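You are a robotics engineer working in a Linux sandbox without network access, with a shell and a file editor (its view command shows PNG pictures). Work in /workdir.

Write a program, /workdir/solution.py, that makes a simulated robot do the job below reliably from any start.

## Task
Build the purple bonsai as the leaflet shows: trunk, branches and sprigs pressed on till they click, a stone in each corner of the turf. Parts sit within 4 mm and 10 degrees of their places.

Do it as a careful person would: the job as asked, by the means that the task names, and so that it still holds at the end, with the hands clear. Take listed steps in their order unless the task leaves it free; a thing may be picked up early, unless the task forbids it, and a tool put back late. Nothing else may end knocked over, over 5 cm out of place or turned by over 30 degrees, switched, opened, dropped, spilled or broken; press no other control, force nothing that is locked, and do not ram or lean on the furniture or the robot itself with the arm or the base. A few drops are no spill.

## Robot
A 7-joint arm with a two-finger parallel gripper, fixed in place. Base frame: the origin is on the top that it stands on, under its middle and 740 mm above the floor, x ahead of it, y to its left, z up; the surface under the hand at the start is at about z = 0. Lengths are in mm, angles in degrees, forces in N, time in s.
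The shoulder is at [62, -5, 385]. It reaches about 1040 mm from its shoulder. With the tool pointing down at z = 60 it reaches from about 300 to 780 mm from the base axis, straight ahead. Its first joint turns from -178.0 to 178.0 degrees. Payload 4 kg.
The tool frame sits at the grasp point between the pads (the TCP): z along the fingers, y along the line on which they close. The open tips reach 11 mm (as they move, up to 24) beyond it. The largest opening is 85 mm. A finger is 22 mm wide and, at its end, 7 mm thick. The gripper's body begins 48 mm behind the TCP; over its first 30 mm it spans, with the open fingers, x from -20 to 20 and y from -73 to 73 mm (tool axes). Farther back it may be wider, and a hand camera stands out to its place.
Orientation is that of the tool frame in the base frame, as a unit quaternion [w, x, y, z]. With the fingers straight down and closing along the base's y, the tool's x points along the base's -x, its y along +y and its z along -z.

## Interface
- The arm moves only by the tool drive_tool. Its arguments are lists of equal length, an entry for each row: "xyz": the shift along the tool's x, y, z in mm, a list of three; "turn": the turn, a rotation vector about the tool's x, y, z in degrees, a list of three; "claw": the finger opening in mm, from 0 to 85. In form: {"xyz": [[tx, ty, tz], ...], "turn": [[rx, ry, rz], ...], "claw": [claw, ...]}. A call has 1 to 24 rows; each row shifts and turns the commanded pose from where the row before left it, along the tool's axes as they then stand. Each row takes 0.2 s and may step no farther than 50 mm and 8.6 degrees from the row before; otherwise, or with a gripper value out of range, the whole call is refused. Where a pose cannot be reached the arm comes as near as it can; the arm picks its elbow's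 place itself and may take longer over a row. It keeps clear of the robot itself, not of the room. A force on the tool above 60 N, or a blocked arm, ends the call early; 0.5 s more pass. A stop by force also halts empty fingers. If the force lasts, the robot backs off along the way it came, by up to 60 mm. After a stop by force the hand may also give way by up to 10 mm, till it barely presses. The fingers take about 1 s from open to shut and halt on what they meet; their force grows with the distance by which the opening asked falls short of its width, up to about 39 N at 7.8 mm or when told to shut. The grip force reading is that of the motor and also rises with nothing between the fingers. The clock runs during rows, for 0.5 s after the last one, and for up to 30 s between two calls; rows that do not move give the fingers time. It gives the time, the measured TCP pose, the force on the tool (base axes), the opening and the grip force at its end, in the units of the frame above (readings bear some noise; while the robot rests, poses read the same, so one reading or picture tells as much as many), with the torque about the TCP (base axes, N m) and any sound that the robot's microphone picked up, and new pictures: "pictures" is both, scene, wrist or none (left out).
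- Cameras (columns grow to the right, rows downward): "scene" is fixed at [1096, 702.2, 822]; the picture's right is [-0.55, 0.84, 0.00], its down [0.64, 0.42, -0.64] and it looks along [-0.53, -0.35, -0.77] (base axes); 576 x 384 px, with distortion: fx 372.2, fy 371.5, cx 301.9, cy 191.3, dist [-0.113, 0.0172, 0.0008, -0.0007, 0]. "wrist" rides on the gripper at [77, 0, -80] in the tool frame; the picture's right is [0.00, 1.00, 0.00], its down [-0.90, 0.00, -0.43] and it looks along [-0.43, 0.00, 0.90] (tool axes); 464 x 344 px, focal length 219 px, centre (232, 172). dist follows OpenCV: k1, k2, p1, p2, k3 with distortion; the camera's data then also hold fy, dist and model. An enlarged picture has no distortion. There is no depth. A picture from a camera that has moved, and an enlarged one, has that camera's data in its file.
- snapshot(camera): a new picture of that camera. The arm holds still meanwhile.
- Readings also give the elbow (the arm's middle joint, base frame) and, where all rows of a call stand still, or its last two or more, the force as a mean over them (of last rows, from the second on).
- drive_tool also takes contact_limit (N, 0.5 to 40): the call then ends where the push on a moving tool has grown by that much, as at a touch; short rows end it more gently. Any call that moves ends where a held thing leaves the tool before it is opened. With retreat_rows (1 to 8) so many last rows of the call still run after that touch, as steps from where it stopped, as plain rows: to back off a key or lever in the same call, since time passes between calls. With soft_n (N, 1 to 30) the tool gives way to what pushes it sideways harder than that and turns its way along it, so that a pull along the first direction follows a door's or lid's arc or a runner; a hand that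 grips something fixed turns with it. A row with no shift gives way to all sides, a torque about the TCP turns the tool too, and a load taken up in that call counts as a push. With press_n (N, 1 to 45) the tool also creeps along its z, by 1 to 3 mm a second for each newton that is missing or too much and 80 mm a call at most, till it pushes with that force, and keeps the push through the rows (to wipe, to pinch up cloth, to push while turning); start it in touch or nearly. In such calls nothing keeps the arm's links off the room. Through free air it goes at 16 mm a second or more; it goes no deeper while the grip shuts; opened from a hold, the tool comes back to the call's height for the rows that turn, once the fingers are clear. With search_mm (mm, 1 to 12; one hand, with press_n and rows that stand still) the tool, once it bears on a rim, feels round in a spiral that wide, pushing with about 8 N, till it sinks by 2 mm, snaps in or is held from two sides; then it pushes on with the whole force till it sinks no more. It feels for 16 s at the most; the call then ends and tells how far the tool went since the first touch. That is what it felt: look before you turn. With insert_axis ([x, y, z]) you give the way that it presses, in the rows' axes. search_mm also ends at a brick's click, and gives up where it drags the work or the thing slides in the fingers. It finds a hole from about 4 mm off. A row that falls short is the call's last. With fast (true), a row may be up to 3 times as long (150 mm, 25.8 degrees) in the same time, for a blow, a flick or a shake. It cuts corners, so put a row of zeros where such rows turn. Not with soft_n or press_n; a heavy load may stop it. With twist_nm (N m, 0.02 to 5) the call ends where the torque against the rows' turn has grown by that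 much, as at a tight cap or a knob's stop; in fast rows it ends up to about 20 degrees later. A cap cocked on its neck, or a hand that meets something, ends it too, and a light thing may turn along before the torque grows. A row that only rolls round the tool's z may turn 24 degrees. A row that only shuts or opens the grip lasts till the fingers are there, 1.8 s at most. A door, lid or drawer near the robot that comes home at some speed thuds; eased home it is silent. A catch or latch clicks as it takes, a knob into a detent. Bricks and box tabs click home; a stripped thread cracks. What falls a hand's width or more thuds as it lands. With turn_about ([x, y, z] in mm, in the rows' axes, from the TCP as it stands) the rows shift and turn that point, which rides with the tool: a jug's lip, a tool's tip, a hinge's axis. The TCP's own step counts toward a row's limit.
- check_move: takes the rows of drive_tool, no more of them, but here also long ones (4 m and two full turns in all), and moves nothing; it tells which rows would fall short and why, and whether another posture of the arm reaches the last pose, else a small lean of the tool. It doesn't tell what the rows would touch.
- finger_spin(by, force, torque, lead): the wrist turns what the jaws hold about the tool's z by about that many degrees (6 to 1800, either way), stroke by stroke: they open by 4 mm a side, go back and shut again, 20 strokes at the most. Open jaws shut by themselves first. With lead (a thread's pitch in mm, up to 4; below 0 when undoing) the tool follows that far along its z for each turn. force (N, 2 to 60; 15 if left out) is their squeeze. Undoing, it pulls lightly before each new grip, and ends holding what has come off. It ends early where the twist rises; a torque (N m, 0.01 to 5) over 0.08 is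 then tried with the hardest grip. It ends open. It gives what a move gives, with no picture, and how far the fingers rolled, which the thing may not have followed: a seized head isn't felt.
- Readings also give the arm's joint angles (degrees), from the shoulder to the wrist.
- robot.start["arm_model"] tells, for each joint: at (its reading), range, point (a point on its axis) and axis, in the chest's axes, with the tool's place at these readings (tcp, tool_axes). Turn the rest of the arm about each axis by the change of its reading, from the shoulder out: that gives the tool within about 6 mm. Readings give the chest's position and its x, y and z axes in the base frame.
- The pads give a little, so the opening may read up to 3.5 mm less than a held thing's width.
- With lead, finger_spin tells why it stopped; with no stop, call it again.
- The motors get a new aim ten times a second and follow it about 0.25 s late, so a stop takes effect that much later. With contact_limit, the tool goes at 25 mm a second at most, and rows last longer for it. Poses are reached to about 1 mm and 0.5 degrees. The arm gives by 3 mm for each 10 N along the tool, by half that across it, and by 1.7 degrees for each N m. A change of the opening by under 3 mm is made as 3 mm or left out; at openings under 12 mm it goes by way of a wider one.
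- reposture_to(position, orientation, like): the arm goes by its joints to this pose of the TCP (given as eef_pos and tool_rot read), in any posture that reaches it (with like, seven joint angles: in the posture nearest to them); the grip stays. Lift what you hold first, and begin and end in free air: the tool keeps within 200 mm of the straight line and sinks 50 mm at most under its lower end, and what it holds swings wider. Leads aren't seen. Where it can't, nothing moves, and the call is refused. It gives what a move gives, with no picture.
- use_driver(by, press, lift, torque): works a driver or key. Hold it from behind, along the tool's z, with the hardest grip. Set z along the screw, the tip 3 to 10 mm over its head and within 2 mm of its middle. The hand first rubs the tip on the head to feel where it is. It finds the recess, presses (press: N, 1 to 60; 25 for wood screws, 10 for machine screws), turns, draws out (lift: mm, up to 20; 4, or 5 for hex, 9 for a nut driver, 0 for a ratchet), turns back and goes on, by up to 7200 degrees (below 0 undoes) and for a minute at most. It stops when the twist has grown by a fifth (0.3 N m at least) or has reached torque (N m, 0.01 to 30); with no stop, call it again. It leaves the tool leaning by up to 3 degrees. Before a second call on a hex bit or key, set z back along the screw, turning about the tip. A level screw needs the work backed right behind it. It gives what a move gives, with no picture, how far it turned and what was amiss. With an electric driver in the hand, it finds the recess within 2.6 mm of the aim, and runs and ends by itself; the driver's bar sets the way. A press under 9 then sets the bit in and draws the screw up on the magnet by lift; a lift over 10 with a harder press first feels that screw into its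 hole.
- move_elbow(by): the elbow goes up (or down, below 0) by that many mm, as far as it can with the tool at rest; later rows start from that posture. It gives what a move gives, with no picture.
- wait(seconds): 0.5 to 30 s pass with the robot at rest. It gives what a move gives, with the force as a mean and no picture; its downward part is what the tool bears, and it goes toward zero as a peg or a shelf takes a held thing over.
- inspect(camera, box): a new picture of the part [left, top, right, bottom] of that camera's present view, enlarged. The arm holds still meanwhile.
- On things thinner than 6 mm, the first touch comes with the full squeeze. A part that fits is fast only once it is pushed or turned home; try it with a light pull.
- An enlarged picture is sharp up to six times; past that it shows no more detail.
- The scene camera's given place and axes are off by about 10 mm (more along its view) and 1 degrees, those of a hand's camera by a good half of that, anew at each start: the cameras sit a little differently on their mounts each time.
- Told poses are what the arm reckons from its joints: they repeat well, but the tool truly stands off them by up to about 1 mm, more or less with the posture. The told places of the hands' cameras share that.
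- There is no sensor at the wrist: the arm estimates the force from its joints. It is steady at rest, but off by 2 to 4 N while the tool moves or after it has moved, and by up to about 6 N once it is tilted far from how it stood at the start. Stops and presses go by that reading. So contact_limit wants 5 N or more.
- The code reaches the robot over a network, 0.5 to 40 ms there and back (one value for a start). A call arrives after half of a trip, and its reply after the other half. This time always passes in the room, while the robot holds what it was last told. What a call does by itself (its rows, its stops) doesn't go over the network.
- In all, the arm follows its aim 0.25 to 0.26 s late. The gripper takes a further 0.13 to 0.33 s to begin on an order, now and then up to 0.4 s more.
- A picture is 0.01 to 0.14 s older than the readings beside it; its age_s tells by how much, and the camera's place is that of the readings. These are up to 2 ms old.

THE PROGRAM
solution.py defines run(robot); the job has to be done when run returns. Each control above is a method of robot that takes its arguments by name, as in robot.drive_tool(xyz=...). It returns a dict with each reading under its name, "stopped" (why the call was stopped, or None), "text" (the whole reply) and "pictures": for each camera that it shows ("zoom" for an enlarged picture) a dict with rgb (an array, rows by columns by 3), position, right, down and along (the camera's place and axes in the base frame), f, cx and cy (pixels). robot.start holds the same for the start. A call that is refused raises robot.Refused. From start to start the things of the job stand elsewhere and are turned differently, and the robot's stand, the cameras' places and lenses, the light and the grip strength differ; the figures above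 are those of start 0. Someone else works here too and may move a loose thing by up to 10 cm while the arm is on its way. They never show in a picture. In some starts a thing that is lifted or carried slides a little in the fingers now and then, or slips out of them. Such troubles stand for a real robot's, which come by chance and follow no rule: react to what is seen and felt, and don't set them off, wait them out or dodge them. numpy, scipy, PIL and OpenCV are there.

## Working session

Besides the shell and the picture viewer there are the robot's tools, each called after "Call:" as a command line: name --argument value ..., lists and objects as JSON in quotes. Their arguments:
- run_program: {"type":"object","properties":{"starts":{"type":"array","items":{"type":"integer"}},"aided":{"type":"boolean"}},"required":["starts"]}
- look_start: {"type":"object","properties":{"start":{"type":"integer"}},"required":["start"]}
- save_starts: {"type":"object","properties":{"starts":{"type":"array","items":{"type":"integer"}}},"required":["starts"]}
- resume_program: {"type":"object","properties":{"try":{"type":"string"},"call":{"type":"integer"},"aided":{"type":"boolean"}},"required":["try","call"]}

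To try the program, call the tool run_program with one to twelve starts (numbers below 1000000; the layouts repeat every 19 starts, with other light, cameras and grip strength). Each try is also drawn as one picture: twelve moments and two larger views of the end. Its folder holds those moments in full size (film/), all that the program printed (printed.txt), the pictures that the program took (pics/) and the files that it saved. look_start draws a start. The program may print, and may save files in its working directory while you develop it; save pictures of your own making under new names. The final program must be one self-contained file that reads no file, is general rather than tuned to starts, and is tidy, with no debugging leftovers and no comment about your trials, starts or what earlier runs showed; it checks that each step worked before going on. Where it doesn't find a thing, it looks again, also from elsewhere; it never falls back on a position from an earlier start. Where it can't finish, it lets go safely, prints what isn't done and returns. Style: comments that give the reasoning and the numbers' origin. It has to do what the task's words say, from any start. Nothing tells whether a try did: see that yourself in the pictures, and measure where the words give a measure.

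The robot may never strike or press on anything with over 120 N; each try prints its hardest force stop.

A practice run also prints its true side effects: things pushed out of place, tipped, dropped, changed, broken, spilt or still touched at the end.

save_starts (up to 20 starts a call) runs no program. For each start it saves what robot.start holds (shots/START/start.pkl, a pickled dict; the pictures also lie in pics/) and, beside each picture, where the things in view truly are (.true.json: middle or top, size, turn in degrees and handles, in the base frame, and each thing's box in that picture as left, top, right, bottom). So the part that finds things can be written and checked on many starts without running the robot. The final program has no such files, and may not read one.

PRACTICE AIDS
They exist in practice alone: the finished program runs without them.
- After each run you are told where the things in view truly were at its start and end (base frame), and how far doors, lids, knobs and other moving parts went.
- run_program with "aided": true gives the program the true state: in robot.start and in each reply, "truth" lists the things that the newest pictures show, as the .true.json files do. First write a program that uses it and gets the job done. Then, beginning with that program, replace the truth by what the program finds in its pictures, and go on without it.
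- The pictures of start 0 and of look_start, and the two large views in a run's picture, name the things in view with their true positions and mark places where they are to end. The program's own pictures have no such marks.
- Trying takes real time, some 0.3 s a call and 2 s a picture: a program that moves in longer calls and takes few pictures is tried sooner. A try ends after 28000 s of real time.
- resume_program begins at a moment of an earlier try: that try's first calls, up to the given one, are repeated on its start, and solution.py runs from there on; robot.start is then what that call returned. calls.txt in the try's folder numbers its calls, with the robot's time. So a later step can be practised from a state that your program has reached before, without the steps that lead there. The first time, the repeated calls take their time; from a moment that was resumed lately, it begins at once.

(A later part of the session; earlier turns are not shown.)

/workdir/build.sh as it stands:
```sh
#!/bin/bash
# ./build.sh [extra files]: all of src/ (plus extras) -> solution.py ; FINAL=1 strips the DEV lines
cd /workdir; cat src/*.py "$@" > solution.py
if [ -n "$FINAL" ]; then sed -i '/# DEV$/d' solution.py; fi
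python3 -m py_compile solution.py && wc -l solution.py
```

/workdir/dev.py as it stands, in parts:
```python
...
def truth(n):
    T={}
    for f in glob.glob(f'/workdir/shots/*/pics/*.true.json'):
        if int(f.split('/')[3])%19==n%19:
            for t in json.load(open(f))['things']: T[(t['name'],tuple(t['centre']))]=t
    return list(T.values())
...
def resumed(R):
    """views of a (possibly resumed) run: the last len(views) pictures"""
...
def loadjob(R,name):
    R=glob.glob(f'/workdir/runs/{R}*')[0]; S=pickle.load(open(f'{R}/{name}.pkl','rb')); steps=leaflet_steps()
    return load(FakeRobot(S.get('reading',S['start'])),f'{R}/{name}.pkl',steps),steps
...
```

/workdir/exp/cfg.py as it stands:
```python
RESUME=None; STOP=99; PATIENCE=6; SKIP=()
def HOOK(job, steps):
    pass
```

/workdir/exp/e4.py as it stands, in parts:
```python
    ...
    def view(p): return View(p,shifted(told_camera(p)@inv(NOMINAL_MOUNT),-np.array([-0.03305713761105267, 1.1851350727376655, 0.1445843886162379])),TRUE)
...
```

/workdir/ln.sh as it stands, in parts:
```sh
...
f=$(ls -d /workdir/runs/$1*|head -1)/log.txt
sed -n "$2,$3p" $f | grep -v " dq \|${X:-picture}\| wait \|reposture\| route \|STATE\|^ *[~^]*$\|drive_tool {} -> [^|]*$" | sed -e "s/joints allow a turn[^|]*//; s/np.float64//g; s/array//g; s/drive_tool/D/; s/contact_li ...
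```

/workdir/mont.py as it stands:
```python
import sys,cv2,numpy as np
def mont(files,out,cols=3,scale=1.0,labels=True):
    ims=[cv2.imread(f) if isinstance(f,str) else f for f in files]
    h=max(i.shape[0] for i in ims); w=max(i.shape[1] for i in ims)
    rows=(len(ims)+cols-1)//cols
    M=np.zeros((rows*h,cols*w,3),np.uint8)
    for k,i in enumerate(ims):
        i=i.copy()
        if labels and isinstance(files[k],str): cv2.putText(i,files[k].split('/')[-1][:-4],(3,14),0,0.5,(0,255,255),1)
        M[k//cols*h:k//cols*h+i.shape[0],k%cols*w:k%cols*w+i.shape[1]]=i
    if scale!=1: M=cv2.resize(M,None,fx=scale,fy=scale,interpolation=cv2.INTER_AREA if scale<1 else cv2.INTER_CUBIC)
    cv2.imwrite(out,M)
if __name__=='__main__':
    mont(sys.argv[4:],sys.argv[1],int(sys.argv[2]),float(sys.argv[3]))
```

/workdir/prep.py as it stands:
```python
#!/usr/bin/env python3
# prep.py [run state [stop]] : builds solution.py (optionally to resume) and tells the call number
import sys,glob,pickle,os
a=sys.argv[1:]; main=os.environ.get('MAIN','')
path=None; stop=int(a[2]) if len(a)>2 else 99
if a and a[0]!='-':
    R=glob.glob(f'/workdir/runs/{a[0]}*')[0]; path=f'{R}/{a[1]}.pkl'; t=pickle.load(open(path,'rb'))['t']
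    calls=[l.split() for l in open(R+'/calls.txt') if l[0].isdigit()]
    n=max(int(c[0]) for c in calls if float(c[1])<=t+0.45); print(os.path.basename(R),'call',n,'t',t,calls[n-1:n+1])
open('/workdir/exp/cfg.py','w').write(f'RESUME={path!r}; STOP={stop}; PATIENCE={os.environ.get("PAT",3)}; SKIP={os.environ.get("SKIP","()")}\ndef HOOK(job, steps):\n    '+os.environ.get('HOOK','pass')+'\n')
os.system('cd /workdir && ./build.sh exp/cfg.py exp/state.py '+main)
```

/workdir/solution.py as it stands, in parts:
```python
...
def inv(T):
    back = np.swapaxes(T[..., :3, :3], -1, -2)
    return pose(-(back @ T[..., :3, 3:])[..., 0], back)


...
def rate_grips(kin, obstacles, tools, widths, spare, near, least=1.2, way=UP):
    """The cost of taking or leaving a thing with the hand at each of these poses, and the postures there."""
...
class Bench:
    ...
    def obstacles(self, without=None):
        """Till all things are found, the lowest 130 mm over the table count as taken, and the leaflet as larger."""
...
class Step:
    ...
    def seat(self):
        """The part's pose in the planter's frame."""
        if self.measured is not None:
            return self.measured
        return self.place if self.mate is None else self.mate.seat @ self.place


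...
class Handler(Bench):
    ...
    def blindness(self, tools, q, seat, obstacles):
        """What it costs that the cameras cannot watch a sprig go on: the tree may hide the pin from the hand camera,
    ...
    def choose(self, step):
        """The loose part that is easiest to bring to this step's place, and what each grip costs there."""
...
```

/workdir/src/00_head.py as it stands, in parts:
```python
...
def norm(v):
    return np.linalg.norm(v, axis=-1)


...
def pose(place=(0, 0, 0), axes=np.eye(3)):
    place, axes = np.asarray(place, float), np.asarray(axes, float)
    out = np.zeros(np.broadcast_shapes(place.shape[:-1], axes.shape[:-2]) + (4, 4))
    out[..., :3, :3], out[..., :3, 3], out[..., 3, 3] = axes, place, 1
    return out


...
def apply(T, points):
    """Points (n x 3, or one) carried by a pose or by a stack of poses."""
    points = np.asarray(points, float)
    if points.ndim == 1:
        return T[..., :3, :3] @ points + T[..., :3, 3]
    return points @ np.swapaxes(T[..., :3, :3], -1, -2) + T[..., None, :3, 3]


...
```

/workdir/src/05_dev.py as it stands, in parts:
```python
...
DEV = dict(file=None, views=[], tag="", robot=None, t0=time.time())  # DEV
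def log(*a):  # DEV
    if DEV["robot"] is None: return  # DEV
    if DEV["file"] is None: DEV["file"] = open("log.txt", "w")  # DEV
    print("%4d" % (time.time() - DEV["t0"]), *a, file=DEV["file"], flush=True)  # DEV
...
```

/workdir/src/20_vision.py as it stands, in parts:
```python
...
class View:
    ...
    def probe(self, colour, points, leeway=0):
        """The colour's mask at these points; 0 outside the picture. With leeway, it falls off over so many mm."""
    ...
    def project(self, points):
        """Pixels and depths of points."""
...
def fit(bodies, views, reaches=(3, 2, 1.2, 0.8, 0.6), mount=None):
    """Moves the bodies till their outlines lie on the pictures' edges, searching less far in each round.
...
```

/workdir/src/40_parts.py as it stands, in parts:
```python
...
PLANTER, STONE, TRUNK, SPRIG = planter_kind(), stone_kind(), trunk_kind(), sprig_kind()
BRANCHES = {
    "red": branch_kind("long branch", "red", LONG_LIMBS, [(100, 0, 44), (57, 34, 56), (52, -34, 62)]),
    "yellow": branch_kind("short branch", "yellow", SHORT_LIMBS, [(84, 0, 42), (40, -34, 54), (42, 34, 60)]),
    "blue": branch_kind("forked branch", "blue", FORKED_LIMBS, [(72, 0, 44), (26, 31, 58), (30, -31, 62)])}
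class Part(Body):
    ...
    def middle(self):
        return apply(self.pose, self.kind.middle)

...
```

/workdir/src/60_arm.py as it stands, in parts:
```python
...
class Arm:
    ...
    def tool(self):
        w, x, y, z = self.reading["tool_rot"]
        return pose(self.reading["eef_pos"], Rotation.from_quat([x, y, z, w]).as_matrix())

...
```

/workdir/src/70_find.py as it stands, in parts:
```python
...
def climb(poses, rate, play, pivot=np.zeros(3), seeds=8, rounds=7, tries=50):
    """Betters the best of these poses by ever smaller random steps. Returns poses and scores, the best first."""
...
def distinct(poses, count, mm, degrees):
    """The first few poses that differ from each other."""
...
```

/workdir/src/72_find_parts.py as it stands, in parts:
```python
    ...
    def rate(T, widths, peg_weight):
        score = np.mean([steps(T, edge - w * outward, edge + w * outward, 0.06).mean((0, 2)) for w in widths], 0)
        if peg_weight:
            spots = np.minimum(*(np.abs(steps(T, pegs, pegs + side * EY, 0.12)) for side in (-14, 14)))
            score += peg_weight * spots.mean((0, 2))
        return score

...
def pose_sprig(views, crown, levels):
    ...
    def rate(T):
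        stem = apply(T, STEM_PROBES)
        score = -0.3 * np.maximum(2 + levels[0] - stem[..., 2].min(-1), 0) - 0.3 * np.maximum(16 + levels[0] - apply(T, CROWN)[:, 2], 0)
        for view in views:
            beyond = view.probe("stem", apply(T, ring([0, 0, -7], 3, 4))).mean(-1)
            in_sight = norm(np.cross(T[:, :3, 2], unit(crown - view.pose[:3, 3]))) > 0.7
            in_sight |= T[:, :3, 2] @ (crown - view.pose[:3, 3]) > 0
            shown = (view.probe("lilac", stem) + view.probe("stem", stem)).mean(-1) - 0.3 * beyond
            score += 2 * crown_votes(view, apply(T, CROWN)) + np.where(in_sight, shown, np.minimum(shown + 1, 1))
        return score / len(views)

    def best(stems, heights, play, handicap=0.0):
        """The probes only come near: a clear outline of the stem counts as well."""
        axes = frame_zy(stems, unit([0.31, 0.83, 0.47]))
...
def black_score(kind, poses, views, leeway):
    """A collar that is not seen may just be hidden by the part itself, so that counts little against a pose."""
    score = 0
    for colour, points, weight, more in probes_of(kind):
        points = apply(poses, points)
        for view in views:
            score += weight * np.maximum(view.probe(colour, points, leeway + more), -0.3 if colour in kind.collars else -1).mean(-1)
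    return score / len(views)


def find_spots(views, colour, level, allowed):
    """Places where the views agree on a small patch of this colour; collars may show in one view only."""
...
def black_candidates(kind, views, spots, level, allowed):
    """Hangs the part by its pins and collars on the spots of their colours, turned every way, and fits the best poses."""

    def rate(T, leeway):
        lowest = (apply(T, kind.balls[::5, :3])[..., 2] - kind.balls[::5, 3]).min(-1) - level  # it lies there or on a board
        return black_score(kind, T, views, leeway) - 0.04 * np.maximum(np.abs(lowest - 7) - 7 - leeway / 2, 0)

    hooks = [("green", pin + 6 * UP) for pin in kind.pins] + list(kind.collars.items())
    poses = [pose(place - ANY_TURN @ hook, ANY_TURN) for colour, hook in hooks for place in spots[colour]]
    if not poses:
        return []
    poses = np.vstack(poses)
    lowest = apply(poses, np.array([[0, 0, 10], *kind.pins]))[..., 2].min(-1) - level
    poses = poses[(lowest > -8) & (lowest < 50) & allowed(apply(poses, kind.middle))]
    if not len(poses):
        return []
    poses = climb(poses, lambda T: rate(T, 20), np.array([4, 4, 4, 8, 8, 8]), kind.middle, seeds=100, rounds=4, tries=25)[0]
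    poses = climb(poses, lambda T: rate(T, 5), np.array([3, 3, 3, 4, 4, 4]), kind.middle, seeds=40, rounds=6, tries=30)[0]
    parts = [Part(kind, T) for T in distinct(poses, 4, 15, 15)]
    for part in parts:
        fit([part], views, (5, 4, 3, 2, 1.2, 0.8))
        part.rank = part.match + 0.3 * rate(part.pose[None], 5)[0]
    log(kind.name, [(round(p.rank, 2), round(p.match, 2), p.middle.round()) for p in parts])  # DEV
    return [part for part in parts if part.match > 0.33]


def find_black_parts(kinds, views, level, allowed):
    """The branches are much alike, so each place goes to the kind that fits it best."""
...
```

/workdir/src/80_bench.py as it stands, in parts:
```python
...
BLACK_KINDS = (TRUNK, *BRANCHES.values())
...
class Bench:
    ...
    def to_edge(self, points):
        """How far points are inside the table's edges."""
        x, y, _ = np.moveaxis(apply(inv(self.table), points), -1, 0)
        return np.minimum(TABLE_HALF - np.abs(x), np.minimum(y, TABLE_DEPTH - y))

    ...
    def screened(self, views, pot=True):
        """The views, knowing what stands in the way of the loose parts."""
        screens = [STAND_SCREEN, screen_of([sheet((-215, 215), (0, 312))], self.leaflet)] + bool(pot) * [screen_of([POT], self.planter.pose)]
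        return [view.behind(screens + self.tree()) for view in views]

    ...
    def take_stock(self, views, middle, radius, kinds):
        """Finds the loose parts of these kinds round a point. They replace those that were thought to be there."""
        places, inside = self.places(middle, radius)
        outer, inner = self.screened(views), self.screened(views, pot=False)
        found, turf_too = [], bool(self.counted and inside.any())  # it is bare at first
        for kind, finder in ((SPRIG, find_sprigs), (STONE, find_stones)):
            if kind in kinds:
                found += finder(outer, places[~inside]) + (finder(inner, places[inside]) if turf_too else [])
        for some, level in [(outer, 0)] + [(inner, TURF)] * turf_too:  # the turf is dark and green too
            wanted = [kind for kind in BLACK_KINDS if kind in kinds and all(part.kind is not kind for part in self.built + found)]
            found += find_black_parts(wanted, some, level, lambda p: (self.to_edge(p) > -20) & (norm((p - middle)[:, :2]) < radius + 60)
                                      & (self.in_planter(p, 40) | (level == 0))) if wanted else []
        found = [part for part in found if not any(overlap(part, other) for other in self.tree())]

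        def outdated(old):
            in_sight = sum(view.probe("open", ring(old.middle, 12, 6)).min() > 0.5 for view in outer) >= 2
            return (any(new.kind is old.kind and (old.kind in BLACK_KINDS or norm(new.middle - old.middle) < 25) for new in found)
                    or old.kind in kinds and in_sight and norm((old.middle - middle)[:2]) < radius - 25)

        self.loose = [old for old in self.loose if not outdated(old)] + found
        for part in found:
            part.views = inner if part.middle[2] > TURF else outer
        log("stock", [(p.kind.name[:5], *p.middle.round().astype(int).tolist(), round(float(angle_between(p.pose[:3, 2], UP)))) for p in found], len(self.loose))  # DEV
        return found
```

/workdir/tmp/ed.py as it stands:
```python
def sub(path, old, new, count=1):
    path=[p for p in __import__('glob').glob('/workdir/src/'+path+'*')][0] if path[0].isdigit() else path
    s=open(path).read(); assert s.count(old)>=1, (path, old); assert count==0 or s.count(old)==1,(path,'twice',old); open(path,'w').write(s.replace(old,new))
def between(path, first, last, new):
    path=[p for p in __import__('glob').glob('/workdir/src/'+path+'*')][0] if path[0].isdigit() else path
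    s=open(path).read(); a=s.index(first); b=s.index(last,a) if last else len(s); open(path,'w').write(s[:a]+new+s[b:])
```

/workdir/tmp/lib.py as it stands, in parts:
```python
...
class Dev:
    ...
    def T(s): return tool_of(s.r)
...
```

View /workdir/tmp/a.png

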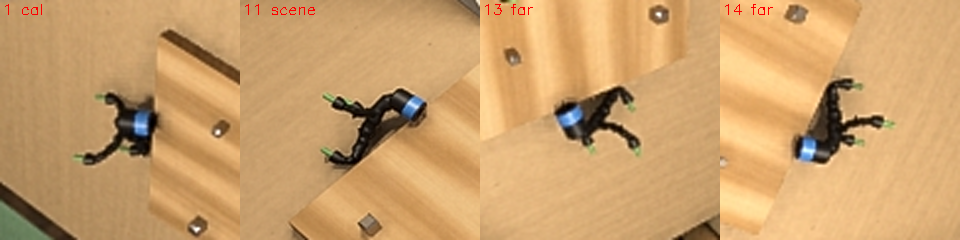

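```bash
cd /workdir && grep -E "^ *[0-9]+ (forked|short|long) branch \[" runs/031_start26/log.txt | sed 's/np.float64//g; s/array//g' | cut -c1-260 | head -8; echo;  grep -E "^ *[0-9]+ (short branch \[|TROUBLE|stock|laid|grip |located)" runs/031_start27/log.txt | sed 's/np.float64//g; s/array//g' | awk '$1>500 && $1<860' | cut -c1-230; cat > tmp/f2.py <<'EOF'
from dev import *
run=sys.argv[1]; P=np.array(eval(sys.argv[2]),float); lo,hi=int(sys.argv[3]),int(sys.argv[4])
V=resumed(run); job,steps=loadjob(run,'bench')
views=job.screened([V[k] for k in range(lo,hi+1)]); print([(v.number,v.tag) for v in views])
allowed=lambda p:(job.to_edge(p)>-20)
for c in ('green','blue','yellow','red'):
    s=find_spots(views,c,0,allowed); print(c,np.round(s).astype(int).tolist())
EOF
python tmp/f2.py 031_start26 "[890,-6,23]" 1 16
```

```text
  97 long branch [((1.2), (0.82), ([786., 196.,  33.])), ((0.72), (0.45), ([786., 198.,  33.])), ((0.7), (0.44), ([786., 196.,  33.])), ((0.23), (0.09), ([803., 387.,  34.]))]
 103 short branch [((1.08), (0.8), ([976., 283.,  30.])), ((0.73), (0.49), ([789., 197.,  33.]))]
 112 forked branch [((0.56), (0.41), ([975., 282.,  27.])), ((0.5), (0.38), ([793., 194.,  32.])), ((0.31), (0.22), ([813., 328.,  30.])), ((0.26), (0.17), ([805., 337.,  31.]))]
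 423 long branch [((1.7), (0.78), ([786., 196.,  33.])), ((1.65), (0.73), ([786., 196.,  34.])), ((0.92), (0.26), ([783., 195.,  40.])), ((0.67), (0.18), ([788., 198.,  33.]))]
 520 short branch [((1.58), (0.61), ([976., 283.,  31.])), ((1.65), (0.68), ([977., 283.,  30.]))]
 561 short branch [((1.63), (0.71), ([750.,  69.,  33.])), ((1.39), (0.46), ([748.,  69.,  35.])), ((0.63), (0.16), ([751.,  73.,  34.])), ((0.58), (0.16), ([756.,  67.,  31.]))]
 692 forked branch [((0.28), (0.0), ([1209.,   40.,   69.])), ((0.32), (0.03), ([1197.,   33.,   57.])), ((0.28), (0.01), ([1194.,   28.,   69.])), ((0.28), (0.01), ([1200.,   28.,   67.]))]
 696 forked branch [((0.74), (0.22), ([478., 214.,  82.])), ((0.77), (0.28), ([481., 211.,  81.])), ((0.79), (0.27), ([481., 213.,  89.])), ((0.76), (0.25), ([478., 217.,  76.]))]

 507 laid down at [ 0.5  0.7 -0.5] [381.6 396.6   1.1] [-0.1 -0.1  1. ] tilt 6
 515 stock [('sprig', 298, 466, 21, 90), ('long ', 337, 372, 33, 7)] 12
 515 located match 0.75 463
 519 grip 140 cost 2.1 width 21.0 z in part [-0.3  0.  -1. ] at [ 4.8 -0.  32.8] z [ 0.3  0.2 -0.9]
 610 short branch [((0.32), (0.0), ([1210.,   17.,   56.])), ((0.31), (0.01), ([1205.,   29.,   55.])), ((0.31), (0.01), ([1211.,   24.,   59.])), ((0.3), (0.0), ([1213.,   93.,   58.]))]
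 615 short branch [((0.68), (0.25), ([505., 265.,  77.])), ((0.7), (0.27), ([514., 272.,  82.])), ((0.68), (0.25), ([504., 267.,  94.])), ((0.59), (0.17), ([513., 270.,  87.]))]
 615 stock [('sprig', 299, 468, 21, 90), ('sprig', 363, 333, 21, 90), ('sprig', 216, 430, 21, 90), ('sprig', 250, 91, 21, 90), ('sprig', 47, 324, 21, 90), ('sprig', 245, 247, 35, 90), ('sprig', 342, 113, 21, 90), ('sprig', 66, 418
 615 TROUBLE no short branch is to be found
 678 short branch [((0.33), (0.01), ([1208.,   17.,   55.])), ((0.32), (0.01), ([1205.,   25.,   59.])), ((0.33), (0.01), ([1206.,    7.,   61.])), ((0.33), (0.02), ([1218.,   38.,   56.]))]
 686 short branch [((0.65), (0.21), ([515., 269.,  80.])), ((0.69), (0.27), ([504., 266.,  78.])), ((0.69), (0.27), ([511., 269.,  77.])), ((0.69), (0.26), ([522., 274.,  73.]))]
 686 stock [('sprig', 296, 468, 21, 90), ('sprig', 363, 332, 21, 90), ('sprig', 215, 430, 21, 90), ('sprig', 250, 91, 21, 90), ('sprig', 47, 323, 21, 90), ('sprig', 245, 247, 35, 90), ('sprig', 342, 113, 21, 90), ('sprig', 67, 418
 686 TROUBLE no short branch is to be found
 743 short branch [((0.33), (0.0), ([1219.,   33.,   50.])), ((0.33), (0.02), ([1211.,   24.,   55.])), ((0.31), (0.01), ([1212.,    6.,   59.])), ((0.31), (0.01), ([1207.,   39.,   52.]))]
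 747 short branch [((0.66), (0.23), ([514., 269.,  80.])), ((0.67), (0.25), ([505., 266.,  76.])), ((0.66), (0.24), ([508., 270.,  90.])), ((0.59), (0.18), ([488., 262.,  79.]))]
 747 stock [('sprig', 298, 468, 21, 90), ('sprig', 363, 332, 21, 90), ('sprig', 216, 430, 21, 90), ('sprig', 47, 323, 21, 90), ('sprig', 244, 246, 35, 90), ('sprig', 250, 91, 21, 90), ('sprig', 342, 113, 21, 90), ('sprig', 67, 417
 747 TROUBLE no short branch is to be found
 810 short branch [((0.33), (0.0), ([1212.,   23.,   56.])), ((0.31), (0.02), ([1204.,   22.,   58.])), ((1.13), (0.84), ([752., 443.,  17.])), ((0.31), (0.0), ([1214.,   28.,   59.]))]
 813 stock [('sprig', 298, 467, 21, 90), ('sprig', 363, 332, 21, 90), ('sprig', 215, 430, 21, 90), ('sprig', 250, 91, 21, 90), ('sprig', 47, 323, 21, 90), ('sprig', 245, 246, 35, 90), ('sprig', 342, 113, 21, 90), ('sprig', 66, 418
 831 short branch [((1.65), (0.62), ([754., 444.,  19.])), ((1.0), (0.18), ([747., 446.,  21.]))]
 831 stock [('short', 754, 444, 19, 54)] 12
 832 located match 0.68 448
 838 grip 38 cost 6.3 width 17.0 z in part [ 0.8  0.4 -0.4] at [ 21.2 -38.6  56.4] z [ 0.7 -0.2 -0.7]
[(1, 'cal'), (2, 'cal'), (3, 'cal'), (4, 'cal'), (5, 'cal'), (6, 'cal'), (7, 'near'), (8, 'near'), (9, 'near'), (10, 'scene'), (11, 'scene'), (12, 'far'), (13, 'far'), (14, 'far'), (15, 'scene'), (16, 'scene')]
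green [[830, 228, 29], [797, 231, 54], [999, 287, 64], [959, 248, 24], [792, 165, 64], [1013, 263, 14], [839, 197, 39], [1174, 85, 29], [384, -41, 44], [407, -30, 24], [1173, -139, 49], [1174, 219, 94], [1176, 6, 94], [366, -40, 39]]
blue [[795, 306, 79], [857, 22, 29], [845, 15, 24]]
yellow [[842, 326, 49], [932, 316, 29], [860, 332, 39]]
red [[778, 333, 14], [728, 201, 9], [292, 235, 74]]
```

```bash
cd /workdir && sed -n 1,40p src/72_find_parts.py; grep -n -A22 "^def climb" src/70_find.py; cat > tmp/f2.py <<'EOF'
from dev import *
def surveys(run):
    V=resumed(run); T=V.tags; out=[]
    for k in range(len(T)):
        if T[k]=='near' and T[k-1]!='near': out.append([k+1,k+2,k+3,k+10,k+6,k+7,k+8,k+5])
    out[0]=list(range(1,7))+out[0]
    return V,out
if __name__=='__main__':
  for run,P,col in (('031_start26',[890,-6,23],'blue'),('031_start27',[754,442,21],'yellow')):
    V,S=surveys(run); job,steps=loadjob(run,'bench'); P=np.array(P,float)
    for s in S[:4]:
        views=job.screened([V[k] for k in s]); allowed=lambda p:(job.to_edge(p)>-20)
        print(run,[(v.number,'%.1f'%(v.focal[0]/v.project(P)[1])) for v in views if v.probe('open',P[None])[0]>0], [[(np.round(x-P).astype(int).tolist()) for x in find_spots(views,c,0,allowed) if norm(x-P)<80] for c in ('green',col)])
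EOF
python tmp/f2.py
```

```text
def pallor_step(view, inner, outer, full):
    """How much paler the outer points look than the inner ones, from -1 to 1."""
    seen = (view.probe("open", inner) > 0.99) & (view.probe("open", outer) > 0.99)
    return np.clip((view.probe("pallor", outer) - view.probe("pallor", inner)) / full, -1, 1) * seen


def find_board(kind, views, places):
    """A board is told from the table by its slightly warmer colour. Its stripes mimic edges, so the steel pegs decide."""
    a, b = kind.core[-1, :2]
    ticks = np.linspace(-0.9, 0.9, 10)
    edge = np.vstack([block((-a, a), b * ticks, [BOARD_TOP]), block(a * ticks, (-b, b), [BOARD_TOP])])
    outward = np.where(np.abs(edge) >= [a, b, 99], np.sign(edge), 0)
    pegs = np.array(kind.pins)

    def steps(T, inner, outer, full):
        inner, outer = apply(T, inner), apply(T, outer)
        return np.array([pallor_step(view, inner, outer, full) * (np.abs(view.probe("pallor", outer) - 0.62) < 0.3)
                         * (view.probe("pallor", inner) > 0.3) * (view.probe("lilac", inner) < 0) for view in views])

    def rate(T, widths, peg_weight):
        score = np.mean([steps(T, edge - w * outward, edge + w * outward, 0.06).mean((0, 2)) for w in widths], 0)
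        if peg_weight:
            spots = np.minimum(*(np.abs(steps(T, pegs, pegs + side * EY, 0.12)) for side in (-14, 14)))
            score += peg_weight * spots.mean((0, 2))
        return score

    poses = level_poses(places, 10)
    poses = climb(poses[poses[:, 1, 0] >= 0], lambda T: rate(T, (8, 18, 35), 0), np.array([10, 10, 0, 0, 0, 4]), seeds=40, rounds=4, tries=30)[0]
    turns = axis_turns(UP, np.add.outer((0, 180), np.arange(-6, 7, 2)).ravel())
    near = pose(block(np.arange(-40, 41, 4), np.arange(-8, 9, 4), [0])[:, None], turns).reshape(-1, 4, 4)
    poses = np.vstack([T @ near for T in distinct(poses, 3, 25, 7)])
    poses, scores = climb(poses, lambda T: rate(T, (3, 8), 1), np.array([3, 3, 0, 0, 0, 1]), seeds=20, rounds=5, tries=30)
    log(kind.name, poses[0, :2, 3], "score %.2f" % scores[0])  # DEV
    return Part(kind, poses[0]) if scores[0] > 0.2 else None


def pick_peaks(points, votes, views, radius, need):
    """The points that most views vote for (views x points). Each one that is taken explains the votes along its rays."""
    peaks = []
    while True:
8:def climb(poses, rate, play, pivot=np.zeros(3), seeds=8, rounds=7, tries=50):
9-    """Betters the best of these poses by ever smaller random steps. Returns poses and scores, the best first."""
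10-    random = np.random.default_rng(0)
11-    scores = np.concatenate([rate(poses[k:k + 4000]) for k in range(0, len(poses), 4000)])
12-    poses = poses[np.argsort(-scores)[:seeds]]
13-    for k in range(rounds):
14-        six = random.normal(size=(len(poses), tries, 6)) * play * 0.7 ** k
15-        six[:, 0] = 0
16-        turns = rot(six[..., 3:].reshape(-1, 3)).reshape(len(poses), tries, 3, 3) @ poses[:, None, :3, :3]
17-        tried = pose(apply(poses, pivot)[:, None] + six[..., :3] - turns @ pivot, turns)
18-        scores = rate(tried.reshape(-1, 4, 4)).reshape(len(poses), tries)
19-        poses, scores = tried[np.arange(len(poses)), scores.argmax(1)], scores.max(1)
20-    order = np.argsort(-scores)
21-    return poses[order], scores[order]
22-
23-
24-def distinct(poses, count, mm, degrees):
25-    """The first few poses that differ from each other."""
26-    kept = []
27-    for T in poses:
28-        if len(kept) < count and all(np.any(np.greater(gap(T, other), (mm, degrees))) for other in kept):
29-            kept.append(T)
30-    return kept
031_start26 [(1, '0.4'), (13, '0.4'), (14, '0.4'), (11, '0.6')] [[], [[-32, 25, 6], [-45, 21, 1]]]
031_start26 [(98, '0.4'), (100, '0.4'), (97, '0.6')] [[], [[-41, 32, 16], [-30, 17, -4]]]
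031_start26 [(111, '0.4'), (113, '0.4'), (110, '0.6')] [[], [[-32, 25, 6], [-45, 21, 1]]]
031_start26 [(121, '0.4'), (123, '0.4'), (120, '0.6')] [[], [[-32, 26, 6], [-45, 21, 1]]]
031_start27 [(1, '0.6'), (3, '0.8'), (4, '0.8'), (9, '0.3'), (13, '0.4'), (14, '0.6'), (11, '0.6')] [[[6, 41, -7], [11, 0, 43], [46, 2, -2]], [[-40, -17, -7], [-54, -13, -7]]]
031_start27 [(95, '0.4'), (97, '0.6'), (94, '0.6')] [[[6, -4, 38], [5, 46, -17], [43, 0, -17]], [[-49, -19, -17]]]
031_start27 [(105, '0.4'), (107, '0.6'), (104, '0.6')] [[[7, -4, 38], [6, 45, -17], [43, 0, -17]], [[-49, -20, -17]]]
031_start27 [(115, '0.4'), (117, '0.6'), (114, '0.6')] [[[7, -4, 38], [6, 45, -17], [43, 0, -17]], [[-49, -20, -17]]]
```

```bash
cd /workdir && cat > tmp/f3.py <<'EOF'
from f2 import *
import dev
NAMES={'trunk':'wrapped trunk','long branch':'long branch','short branch':'short branch','forked branch':'forked branch'}
def test(run,idx=0,kinds=BLACK_KINDS):
    V,S=surveys(run); job,steps=loadjob(run,'bench'); n=int(run.split('start')[1])
    views=job.screened([V[k] for k in S[idx]]); allowed=lambda p:(job.to_edge(p)>EDGE)
    T={t['name']:np.array(t['centre']) for t in truth(n)}
    t=time.process_time(); found=find_black_parts(list(kinds),views,0,allowed)
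    print(run,idx,'%.0fs'%(time.process_time()-t),[(p.kind.name[:5],round(p.match,2),int(norm(p.middle-T[NAMES[p.kind.name]])) if NAMES[p.kind.name] in T else p.middle.round()) for p in found],'MISSING'*(len(found)<len(kinds)),flush=True)
EDGE=float(os.environ.get('EDGE',0))
if __name__=='__main__':
    for run in sys.argv[1:]:
        if run=='x':
            test('031_start26',1,[BRANCHES['blue']]); test('031_start27',1,[BRANCHES['yellow']])
        else: test(run)
EOF
cat > tmp/e1.py <<'EOF'
from ed import *
sub('72','''    """A collar that is not seen may just be hidden by the part itself, so that counts little against a pose."""
    score = 0''','''    """The mean over the views that show the place. A collar that is not seen may just be hidden by the part itself,
    so that counts little against a pose."""
    score, shown = 0, sum(view.probe("open", apply(poses, kind.middle)) for view in views)''')
sub('72','''    return score / len(views)


def find_spots''','''    return score / np.maximum(shown, min(len(views), 4))


def find_spots''')
between('72','''    if not len(poses):
        return []
    poses = climb(poses, lambda T: rate(T, 20)''','''    for part in parts:
        fit([part], views, (5, 4, 3, 2, 1.2, 0.8))''','''    # Each place gets a search of its own, or a like part that is seen better would draw all of it.
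    best = []
    for place in distinct(pose(np.vstack([spots[colour] for colour, _ in hooks[::-1]])), 7, 110, 0):
        near = poses[norm(apply(poses, kind.middle) - place[:3, 3]) < kind.reach + 20]
        if len(near):
            near = climb(near, lambda T: rate(T, 20), np.array([4, 4, 4, 8, 8, 8]), kind.middle, seeds=60, rounds=4, tries=25)[0]
            near = climb(near, lambda T: rate(T, 5), np.array([3, 3, 3, 4, 4, 4]), kind.middle, seeds=25, rounds=6, tries=30)[0]
            best += distinct(near, 3, 15, 15)
    best.sort(key=lambda T: -rate(T[None], 5)[0])
    parts = [Part(kind, T) for T in distinct(best, 6, 15, 15)]
''')
sub('80','lambda p: (self.to_edge(p) > -20) &','lambda p: (self.to_edge(p) > 0) &')
EOF
cp src/72_find_parts.py tmp/72_old.py; (python tmp/f3.py x 031_start26 031_start27 031_start30 031_start32 | sed 's/np.float64//g') ; cd tmp && python e1.py; cd ..; echo NEW; (python tmp/f3.py x 031_start26 031_start27 031_start30 031_start32 | sed 's/np.float64//g' > tmp/o1.txt &  python tmp/f3.py 031_start33 031_start34 030_start0 030_start1 030_start2 030_start5 | sed 's/np.float64//g' > tmp/o2.txt; wait); cat tmp/o1.txt tmp/o2.txt
```

```text
031_start26 1 1s [('forke', (0.76), 2)] 
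031_start27 1 1s [('short', (0.84), 4)] 
031_start26 0 13s [('short', (0.71), 0), ('trunk', (0.44), 4), ('long ', (0.5), 1)] MISSING
031_start27 0 10s [('forke', (0.64), 1), ('long ', (0.76), 0), ('trunk', (0.46), 3), ('short', (0.43), 1)] 
031_start30 0 10s [('long ', (0.55), 1), ('short', (0.62), 4), ('forke', (0.47), 0), ('trunk', (0.34), 6)] 
031_start32 0 13s [('short', (0.67), 1), ('trunk', (0.54), 3), ('forke', (0.52), 1), ('long ', (0.59), 1)] 
NEW
031_start26 1 2s [('forke', (0.78), 1)] 
031_start27 1 2s [('short', (0.85), 4)] 
031_start26 0 28s [('short', (0.71), 1), ('trunk', (0.44), 2), ('long ', (0.5), 1), ('forke', (0.53), 3)] 
031_start27 0 29s [('trunk', (0.45), 2), ('forke', (0.57), 0), ('long ', (0.76), 0), ('short', (0.4), 2)] 
031_start30 0 25s [('short', (0.63), 4), ('long ', (0.51), 2), ('forke', (0.47), 0)] MISSING
031_start32 0 28s [('trunk', (0.52), 3), ('short', (0.69), 1), ('long ', (0.59), 1), ('forke', (0.52), 0)] 
031_start33 0 24s [('trunk', (0.56), 2), ('forke', (0.42), 2), ('short', (0.42), 5)] MISSING
031_start34 0 28s [('trunk', (0.62), 3), ('short', (0.6), 3), ('long ', (0.63), 2), ('forke', (0.5), 0)] 
030_start0 0 28s [('trunk', (0.35), 5), ('long ', (0.68), 1), ('forke', (0.46), 1), ('short', (0.42), 3)] 
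030_start1 0 28s [('trunk', (0.37), 3), ('long ', (0.48), 6), ('forke', (0.46), 6)] MISSING
030_start2 0 22s [('long ', (0.7), 2), ('trunk', (0.56), 2), ('forke', (0.59), 3), ('short', (0.65), 2)] 
030_start5 0 23s [('long ', (0.82), 1), ('forke', (0.76), 1), ('short', (0.77), 1), ('trunk', (0.52), 2)] 
```

```bash
cd /workdir && cat > tmp/f4.py <<'EOF'
from f3 import *
dev.log=lambda *a: print(*[str(x).replace('np.float64','').replace('array','').replace('(','').replace(')','') for x in a])
for run,kind,col in (('031_start33',BRANCHES['red'],'red'),('030_start1',BRANCHES['yellow'],'yellow'),('031_start30',TRUNK,'red')):
    n=int(run.split('start')[1]); P=[np.array(t['centre']) for t in truth(n) if t['name']==NAMES[kind.name]][0]; print(P)
    V,S=surveys(run); job,steps=loadjob(run,'bench'); views=job.screened([V[k] for k in S[0]]); allowed=lambda p:(job.to_edge(p)>0)
    print([(v.number,'%.1f'%(v.focal[0]/v.project(P)[1])) for v in views if v.probe('open',P[None])[0]>0], [[(np.round(x-P).astype(int).tolist()) for x in find_spots(views,c,0,allowed) if norm(x-P)<90] for c in ('green',col)])
    test(run,0,[kind])
EOF
python tmp/f4.py; grep -h "stock" runs/031_start33/log.txt runs/030_start1/log.txt | grep "sprig.*stone.*stone" | cut -c 380-700 | head -3
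```

```text
[916. 403.  32.]
[(5, '0.6'), (12, '0.6'), (13, '0.4'), (14, '0.5'), (11, '0.7')] [[[-25, 8, 22], [-21, -47, 7], [36, -25, 7]], [[14, 47, -28]]]
long branch [0.66, 0.13, [766., 455.,  67.], 0.62, 0.11, [760., 470.,  51.], 0.56, 0.12, [766., 462.,  72.], 0.66, 0.33, [919., 404.,  29.], 0.45, 0.19, [950., 141.,  45.], 0.48, 0.22, [941., 132.,  40.]]
031_start33 0 6s [] MISSING
[680. 279.  21.]
[(1, '0.6'), (4, '1.4'), (6, '0.6'), (12, '0.7'), (13, '0.6'), (14, '0.5'), (11, '0.5')] [[[11, 11, 38], [-43, 10, -12], [3, 43, 3]], [[23, -45, -2]]]
short branch [1.04, 0.32, [682., 279.,  24.], 0.53, 0.06, [1190.,  249.,   61.], 0.52, 0.02, [1190.,  173.,   54.], 0.54, 0.05, [1179.,  180.,   57.], 0.48, 0.05, [1201.,  250.,   67.], 0.51, 0.01, [1191.,  169.,   52.]]
030_start1 0 5s [] MISSING
[909.  99.  34.]
[(6, '0.5'), (9, '0.2'), (12, '0.4'), (13, '0.7'), (14, '0.7'), (11, '0.6')] [[[-50, -64, -20]], [[-14, 48, -10]]]
trunk [1.03, 0.3, [908., 100.,  41.], 0.39, 0.06, [1117.,  -93.,   59.], 0.38, 0.06, [1116.,  -74.,   65.], 0.34, 0.06, [1110.,  -74.,   66.], 0.17, 0.02, [1131.,  175.,   68.], 0.16, 0.03, [803., 484.,  51.]]
031_start30 0 6s [] MISSING
 0), ('stone', 423, 440, 10, 0), ('stone', 393, -23, 10, 0), ('stone', 399, -130, 10, 0), ('stone', 396, -59, 10, 0), ('stone', 399, -94, 10, 0), ('forke', 790, 125, 33, 10), ('short', 745, 439, 22, 51), ('trunk', 964, 172, 49, 86), ('long ', 915, 403, 35, 7)] 22
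0, 0), ('stone', 489, 119, 10, 0), ('short', 680, 279, 21, 53), ('long ', 850, 264, 53, 2), ('forke', 798, 73, 23, 46), ('trunk', 990, 292, 40, 84)] 18
```

```bash
cd /workdir && cp tmp/72_old.py src/72_find_parts.py && cat > tmp/e1.py <<'EOF'
from ed import *
between('72','''    if not len(poses):
        return []
    poses = climb(poses, lambda T: rate(T, 20)''','''    return [part for part in parts if part.match > 0.33]''','''    parts = []
    while len(poses) and len(parts) < 12 and not any(part.match > 0.5 for part in parts):
        best = climb(poses, lambda T: rate(T, 20), np.array([4, 4, 4, 8, 8, 8]), kind.middle, seeds=100, rounds=4, tries=25)[0]
        best = climb(best, lambda T: rate(T, 5), np.array([3, 3, 3, 4, 4, 4]), kind.middle, seeds=40, rounds=6, tries=30)[0]
        for T in distinct(best, 4, 15, 15):
            parts.append(part := Part(kind, T))
            fit([part], views, (5, 4, 3, 2, 1.2, 0.8))
            if 0.2 < part.match < 0.45:  # it may not have got all the way
                fit([part], views, (5, 4, 3, 2, 1.2, 0.8))
            part.rank = part.match + 0.3 * rate(part.pose[None], 5)[0]
            poses = poses[norm(apply(poses, kind.middle) - part.middle) > 80]  # a like part or a dark corner may have drawn the search
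    log(kind.name, [(round(p.rank, 2), round(p.match, 2), p.middle.round()) for p in parts])  # DEV
''')
EOF
cd tmp && python e1.py; cd ..; (EDGE=-20 python tmp/f3.py x | sed 's/np.float64//g' > tmp/o1.txt; python tmp/f3.py 031_start26 031_start27 031_start30 031_start32 | sed 's/np.float64//g' >> tmp/o1.txt) &  cd /workdir; python tmp/f3.py 031_start33 031_start34 030_start0 030_start1 030_start2 030_start5 | sed 's/np.float64//g' > tmp/o2.txt; wait; cat tmp/o1.txt tmp/o2.txt
```

```text
031_start26 1 3s [('forke', (0.76), 2)] 
031_start27 1 1s [('short', (0.84), 4)] 
031_start26 0 45s [('short', (0.71), 0), ('trunk', (0.5), 3), ('long ', (0.5), 1), ('forke', (0.62), 0)] 
031_start27 0 38s [('forke', (0.64), 1), ('long ', (0.76), 0), ('trunk', (0.46), 3), ('short', (0.43), 1)] 
031_start30 0 38s [('long ', (0.55), 1), ('short', (0.62), 4), ('forke', (0.47), 0), ('trunk', (0.41), 5)] 
031_start32 0 18s [('short', (0.67), 1), ('trunk', (0.54), 3), ('forke', (0.52), 1), ('long ', (0.59), 1)] 
031_start33 0 48s [('trunk', (0.54), 2), ('forke', (0.48), 1), ('short', (0.44), 5), ('long ', (0.48), 1)] 
031_start34 0 20s [('trunk', (0.66), 2), ('short', (0.61), 3), ('long ', (0.63), 2), ('forke', (0.51), 0)] 
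030_start0 0 58s [('long ', (0.69), 1), ('forke', (0.48), 2), ('trunk', (0.34), 5), ('short', (0.43), 3)] 
030_start1 0 49s [('long ', (0.51), 4), ('short', (0.36), 3), ('forke', (0.46), 7), ('trunk', (0.41), 1)] 
030_start2 0 17s [('long ', (0.7), 2), ('forke', (0.64), 3), ('short', (0.64), 2), ('trunk', (0.52), 2)] 
030_start5 0 12s [('long ', (0.81), 1), ('forke', (0.75), 1), ('short', (0.77), 1), ('trunk', (0.54), 2)] 
```

```bash
cd /workdir && show(){ awk -v a=$2 -v b=$3 '$1>=a && $1<=b' runs/$1/log.txt | grep -vE "^ *[0-9]+ +(dq|route|wait|in hand tries|reposture_to.*None)" | sed 's/np.float64//g; s/array//g' | cut -c1-${4:-210}; }; echo 27a; show 031_start27 345 367 | grep -v "drive_tool {}" | tail -n 12; echo 27b;  show 031_start27 1005 1035 | grep -v "drive_tool {}" | tail -n 10; echo 30; show 031_start30 315 344 | tail -n 12
```

```text
27a
 355 drive_tool {'contact_limit': 7} -> t390 [922.5, 185.5, 79.1] F[-2.2, -1.1, 0.8] w33.3 joints allow a turn about the tool's z of: [280.0, -100.0]
 360 drive_tool {'contact_limit': 25} -> t395 [922.8, 185.4, 118.9] F[-2.4, -1.2, -0.7] w20.0 joints allow a turn about the tool's z of: [280.0, -100.0]
 361 picture 60 held f219
 362 in hand [ 1.  -1.1 -0.7] [ 0.1  0.2 -0.2] match 0.67 276
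 362    truth [936.0, 176.0, 86.0] -130.0 88 err [-0.7  0.6 -0.9] az -129 tilt 88
 362 STATE held4 t 396.0
 362 picture 61 watch f1216
 363 watch [ 0.1  0.1 -0. ] 0.0 match 0.59 100
 363 bring [1.] 0 False
 366 reposture_to {} -> t399 [886.3, 117.9, 174.5] F[-1.0, -0.9, 1.1] w0.0 stopped: the held thing left the tool; the commanded pose is now the measured one
 366 TROUBLE the arm was stopped on its way (the held thing left the tool; the commanded pose is now the measured one)
 366 STATE trouble0 t 398.8
27b
1031 picture 151 held f241
1031 in hand [ 0.5 -0.4 -0.4] [-0.   0.1 -0.5] match 0.73 307
1031    truth [765.0, 106.0, 73.0] -46.0 9 err [0.2 2.1 0.1] az 45 tilt 9
1031 STATE held7 t 1118.9
1031 picture 152 watch f1214
1031 watch [ 2.  -3.2  0. ] 0.8 match 0.34 623
1031 bring [0.8] 0 False
1034 reposture_to {} -> t1121 [738.0, 144.1, 145.6] F[-1.1, -0.3, 0.6] w0.0 stopped: the held thing left the tool; the commanded pose is now the measured one
1034 TROUBLE the arm was stopped on its way (the held thing left the tool; the commanded pose is now the measured one)
1034 STATE trouble4 t 1121.1
30
 334 reposture_to {} -> t368 [867.2, 71.4, 168.5] F[-2.7, -0.3, 2.6] w28.5 
 335 reposture_to {} -> t369 [856.6, 32.3, 89.8] F[-3.1, 0.5, 2.8] w28.5 
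 335 grip 265 cost 3.9 width 16.0 z in part [-0.1 -0.8 -0.6] at [  4.4  10.7 134.2] z [ 0.4  0.4 -0.8]
 336 picture 59 before f270
 336 sharpened 2.3 2.3 match 0.60 775
 336    truth [909.0, 99.0, 34.0] -39.0 89 err [-0.1 -0.9 -0.3] az -40 tilt 89
 337 drive_tool {} -> t372 [869.0, 43.2, 60.6] F[-1.1, 0.2, 1.7] w28.5 joints allow a turn about the tool's z of: [250.0, -110.0]
 338 drive_tool {'contact_limit': 7} -> t374 [883.1, 60.6, 29.4] F[-0.9, -0.6, 0.3] w28.5 joints allow a turn about the tool's z of: [240.0, -110.0]
 340 drive_tool {} -> t376 [883.0, 60.7, 29.3] F[-1.0, -0.5, 0.3] w16.4 joints allow a turn about the tool's z of: [240.0, -110.0]
 343 drive_tool {'contact_limit': 25} -> t378 [883.7, 60.9, 59.6] F[-2.7, -0.6, 0.8] w0.0 joints allow a turn about the tool's z of: [240.0, -120.0] | stopped in row 7: the held thing left the tool; the command
 343 TROUBLE the trunk has slipped out of the fingers
 343 STATE trouble0 t 379.3
```

```bash
cd /workdir && cat > sh.sh <<'EOF'
#!/bin/bash
# sh.sh RUN from to [width]: log between two times
awk -v a=$2 -v b=$3 '$1>=a && $1<=b' runs/$1*/log.txt | grep -vE "^ *[0-9]+ +(dq|route|wait|in hand tries|reposture_to|picture|STATE)" | sed 's/np.float64//g; s/array//g; s/joints allow a turn about the tool.s z of: \[[^]]*\]//; s/; the commanded pose is now the measured one//' | cut -c1-${4:-190}
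EOF
chmod +x sh.sh; grep -E "check|stone left|TROUBLE|line up|grip " runs/031_start32/log.txt | awk '$1<440' | cut -c1-200;  grep -h -A1 "check \[" runs/031_start{26,27,30,33,34}/log.txt | grep -v "^--" | cut -c1-75 | awk '$1<370' | grep check | cut -c 12-50 | paste - - - -
```

```text
 156 grip 7 cost 1.6 width 27.0 z in part [ 0.  0. -1.] at [-0. -0. 32.] z [-0.  0. -1.]
 171 line up: held [ 0.1  0.5 -0.3] [-0.2 -0.1  2.8] match 0.80 [26 14] target [-0.1 -1.2 -0.3] match 0.44 [18  0] pic 23
 173 stone left at [0.5 0.4 1. ] 1.4210854715202004e-14
 182 check [ 0.7  0.  -0.2] [ 0.  0. -1.] match 0.80 0.63 base [-0.9 -0.5  0. ]
 192 grip 7 cost 1.6 width 27.0 z in part [ 0.  0. -1.] at [-0. -0. 32.] z [-0.  0. -1.]
 210 line up: held [-0.1  0.3 -0. ] [-0.1 -0.3  0.5] match 0.76 [25 10] target [ 0.5 -0.7 -0.2] match 0.36 [27 10] pic 33
 212 stone left at [-0.   0.2  0.9] 7.105427357601002e-15
 231 check [0.3 0.5 0.1] [-0.   0.  -8.3] match 0.68 0.72 base [-0.4  0.5 -0.2]
 231 TROUBLE the stone 2 is not in its place
 246 grip 17 cost 7.8 width 27.0 z in part [ 0.  0. -1.] at [-0. -0. 35.] z [-0. -0. -1.]
 263 line up: held [-0.2  0.1  0.1] [-0.1 -0.1  0.6] match 0.67 [29  9] target [ 0.5 -0.6 -0. ] match 0.42 [30 14] pic 43
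 265 stone left at [0.4 0.1 0.8] 7.105427357601002e-15
 282 check [0.4 0.3 0. ] [ 0.   0.  -0.1] match 0.76 0.72 base [-0.3  0.8 -0.2]
 296 grip 7 cost 1.7 width 27.0 z in part [ 0.  0. -1.] at [-0. -0. 32.] z [ 0.  0. -1.]
 320 line up: held [-0.1  0.1 -0. ] [-0.   0.  -0.7] match 0.36 [11  6] target [ 0.3 -0.3 -0.2] match 0.69 [67 12] pic 54
 322 stone left at [-0.1  0.6  1.6] 1.4210854715202004e-14
 336 check [1.6 0.5 0.3] [  0.    0.1 -11.9] match 0.67 0.79 base [ 0.2  0.5 -0.3]
 336 TROUBLE the stone 3 is not in its place
 355 grip 5 cost 6.3 width 27.0 z in part [ 0.5  0.  -0.9] at [-12.   -0.   30.8] z [-0.5  0.1 -0.9]
 371 line up: held [-0.3  0.2  0.1] [-0.1 -0.2  0.7] match 0.73 [28  7] target [ 0.6 -1.1 -0. ] match 0.56 [ 0 15] pic 64
 373 stone left at [ 0.1  0.2 -0.6] 1.4210854715202004e-14
 387 check [ 0.2 -0.3 -0.1] [ 0.  -0.  -0.1] match 0.63 0.79 base [ 0.3  0.3 -0. ]
 405 grip 2 cost 1.7 width 27.0 z in part [ 0. -0. -1.] at [ 0.  0. 32.] z [-0.  0. -1.]
 438 line up: held [ 0.1 -0.1  0.1] [-0.  -0.3  1.4] match 0.79 [32 10] target [-0.5  1.4  0.3] match 0.86 [29 49] pic 74
 439 stone left at [ 0.  -0.3  0.4] 1.4210854715202004e-14
[ 1.5 -0.1  0.3] [ 0.1  0.  -2.9] match	[ 0.6  0.3 -0. ] [ 0.  -0.  -4.8] match	[-0.6  0.9  0.4] [ 0.   0.  -3.5] match	[-0.4  0.6  0. ] [ 0.  -0.  -1.8] match
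[ 0.2 -0.2  0.2] [ 0.   0.  -2.5] match	[ 0.1  1.4 -0. ] [-0.   0.  -3.5] match	[0.1 0.3 0.2] [ 0.   0.1 -5.7] match 0.	[-0.1  1.  -0.2] [ 0.1  0.  -1.8] match
[ 0.5 -0.4  0.6] [ 0.1 -0.  -1.8] match	[ 1.4 -0.7  0.2] [ 0.  -0.  -4.3] match	[0.4 0.1 0.5] [ 0.  -0.   2.5] match 0.	[-0.4  0.3 -0.1] [ 0.  -0.   0.7] match
[-1.5 -0.  -0.1] [-0.  -0.   0.7] match	[ 0.   0.3 -0. ] [-0.   0.  -0.7] match	[-0.7 -0.   0.1] [ 0.  -0.  -2.5] match	[ 0.6  1.6 -0.2] [ 0.   0.  -2.4] match
[-0.5  0.1 -0.1] [ 0. -0. -1.] match 0.	[-0.3 -0.   0.1] [ 0.   0.  -2.2] match	[-0.7 -0.7  0. ] [0.  0.  2.6] match 0.	[-0.4  1.  -0.2] [ 0.   0.  -1.4] match
```

```bash
cd /workdir && cat > tmp/t17.py <<'EOF'
from dev import *
job,steps=loadjob('031_start34','done7')
t=time.time()
for s in steps[8:10]:
    part,c=job.choose(s); print(s.name,np.sort(c)[[0,50,100]],time.time()-t)
job,steps=loadjob('030_start2','held14')
s=[s for s in steps if s not in job.built][0]; print(s.name)
goals=job.planter.pose@s.seat@s.ways; ob=job.obstacles(); tools=goals@inv(job.held.pose)
cost,q=rate_grips(job.kin,ob,tools,np.full(len(tools),42),5,job.arm.joints,-2); print(cost.round(1)); print(job.blindness(tools,q,goals[0],ob).round(1))
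EOF
python tmp/t17.py; PAT=8 ./prep.py - -; python -m pyflakes solution.py 2>/dev/null | head
```

```text
sprig 1 on the forked branch [0.71 1.06 1.35] 0.5138070583343506
sprig 2 on the forked branch [0.69 0.99 1.28] 1.0129938125610352
sprig 3 on the long branch
[inf inf inf inf inf inf inf inf inf inf inf inf inf inf inf inf inf inf 1.7 4.4 inf inf inf inf]
[1.1 3.9 4.5 3.4 0.6 0.1 0.  0.  0.  0.  0.  0.  0.  0.  2.2 2.6 1.5 3.3 3.9 1.2 2.  2.  2.3 1.4]
2572 solution.py
```

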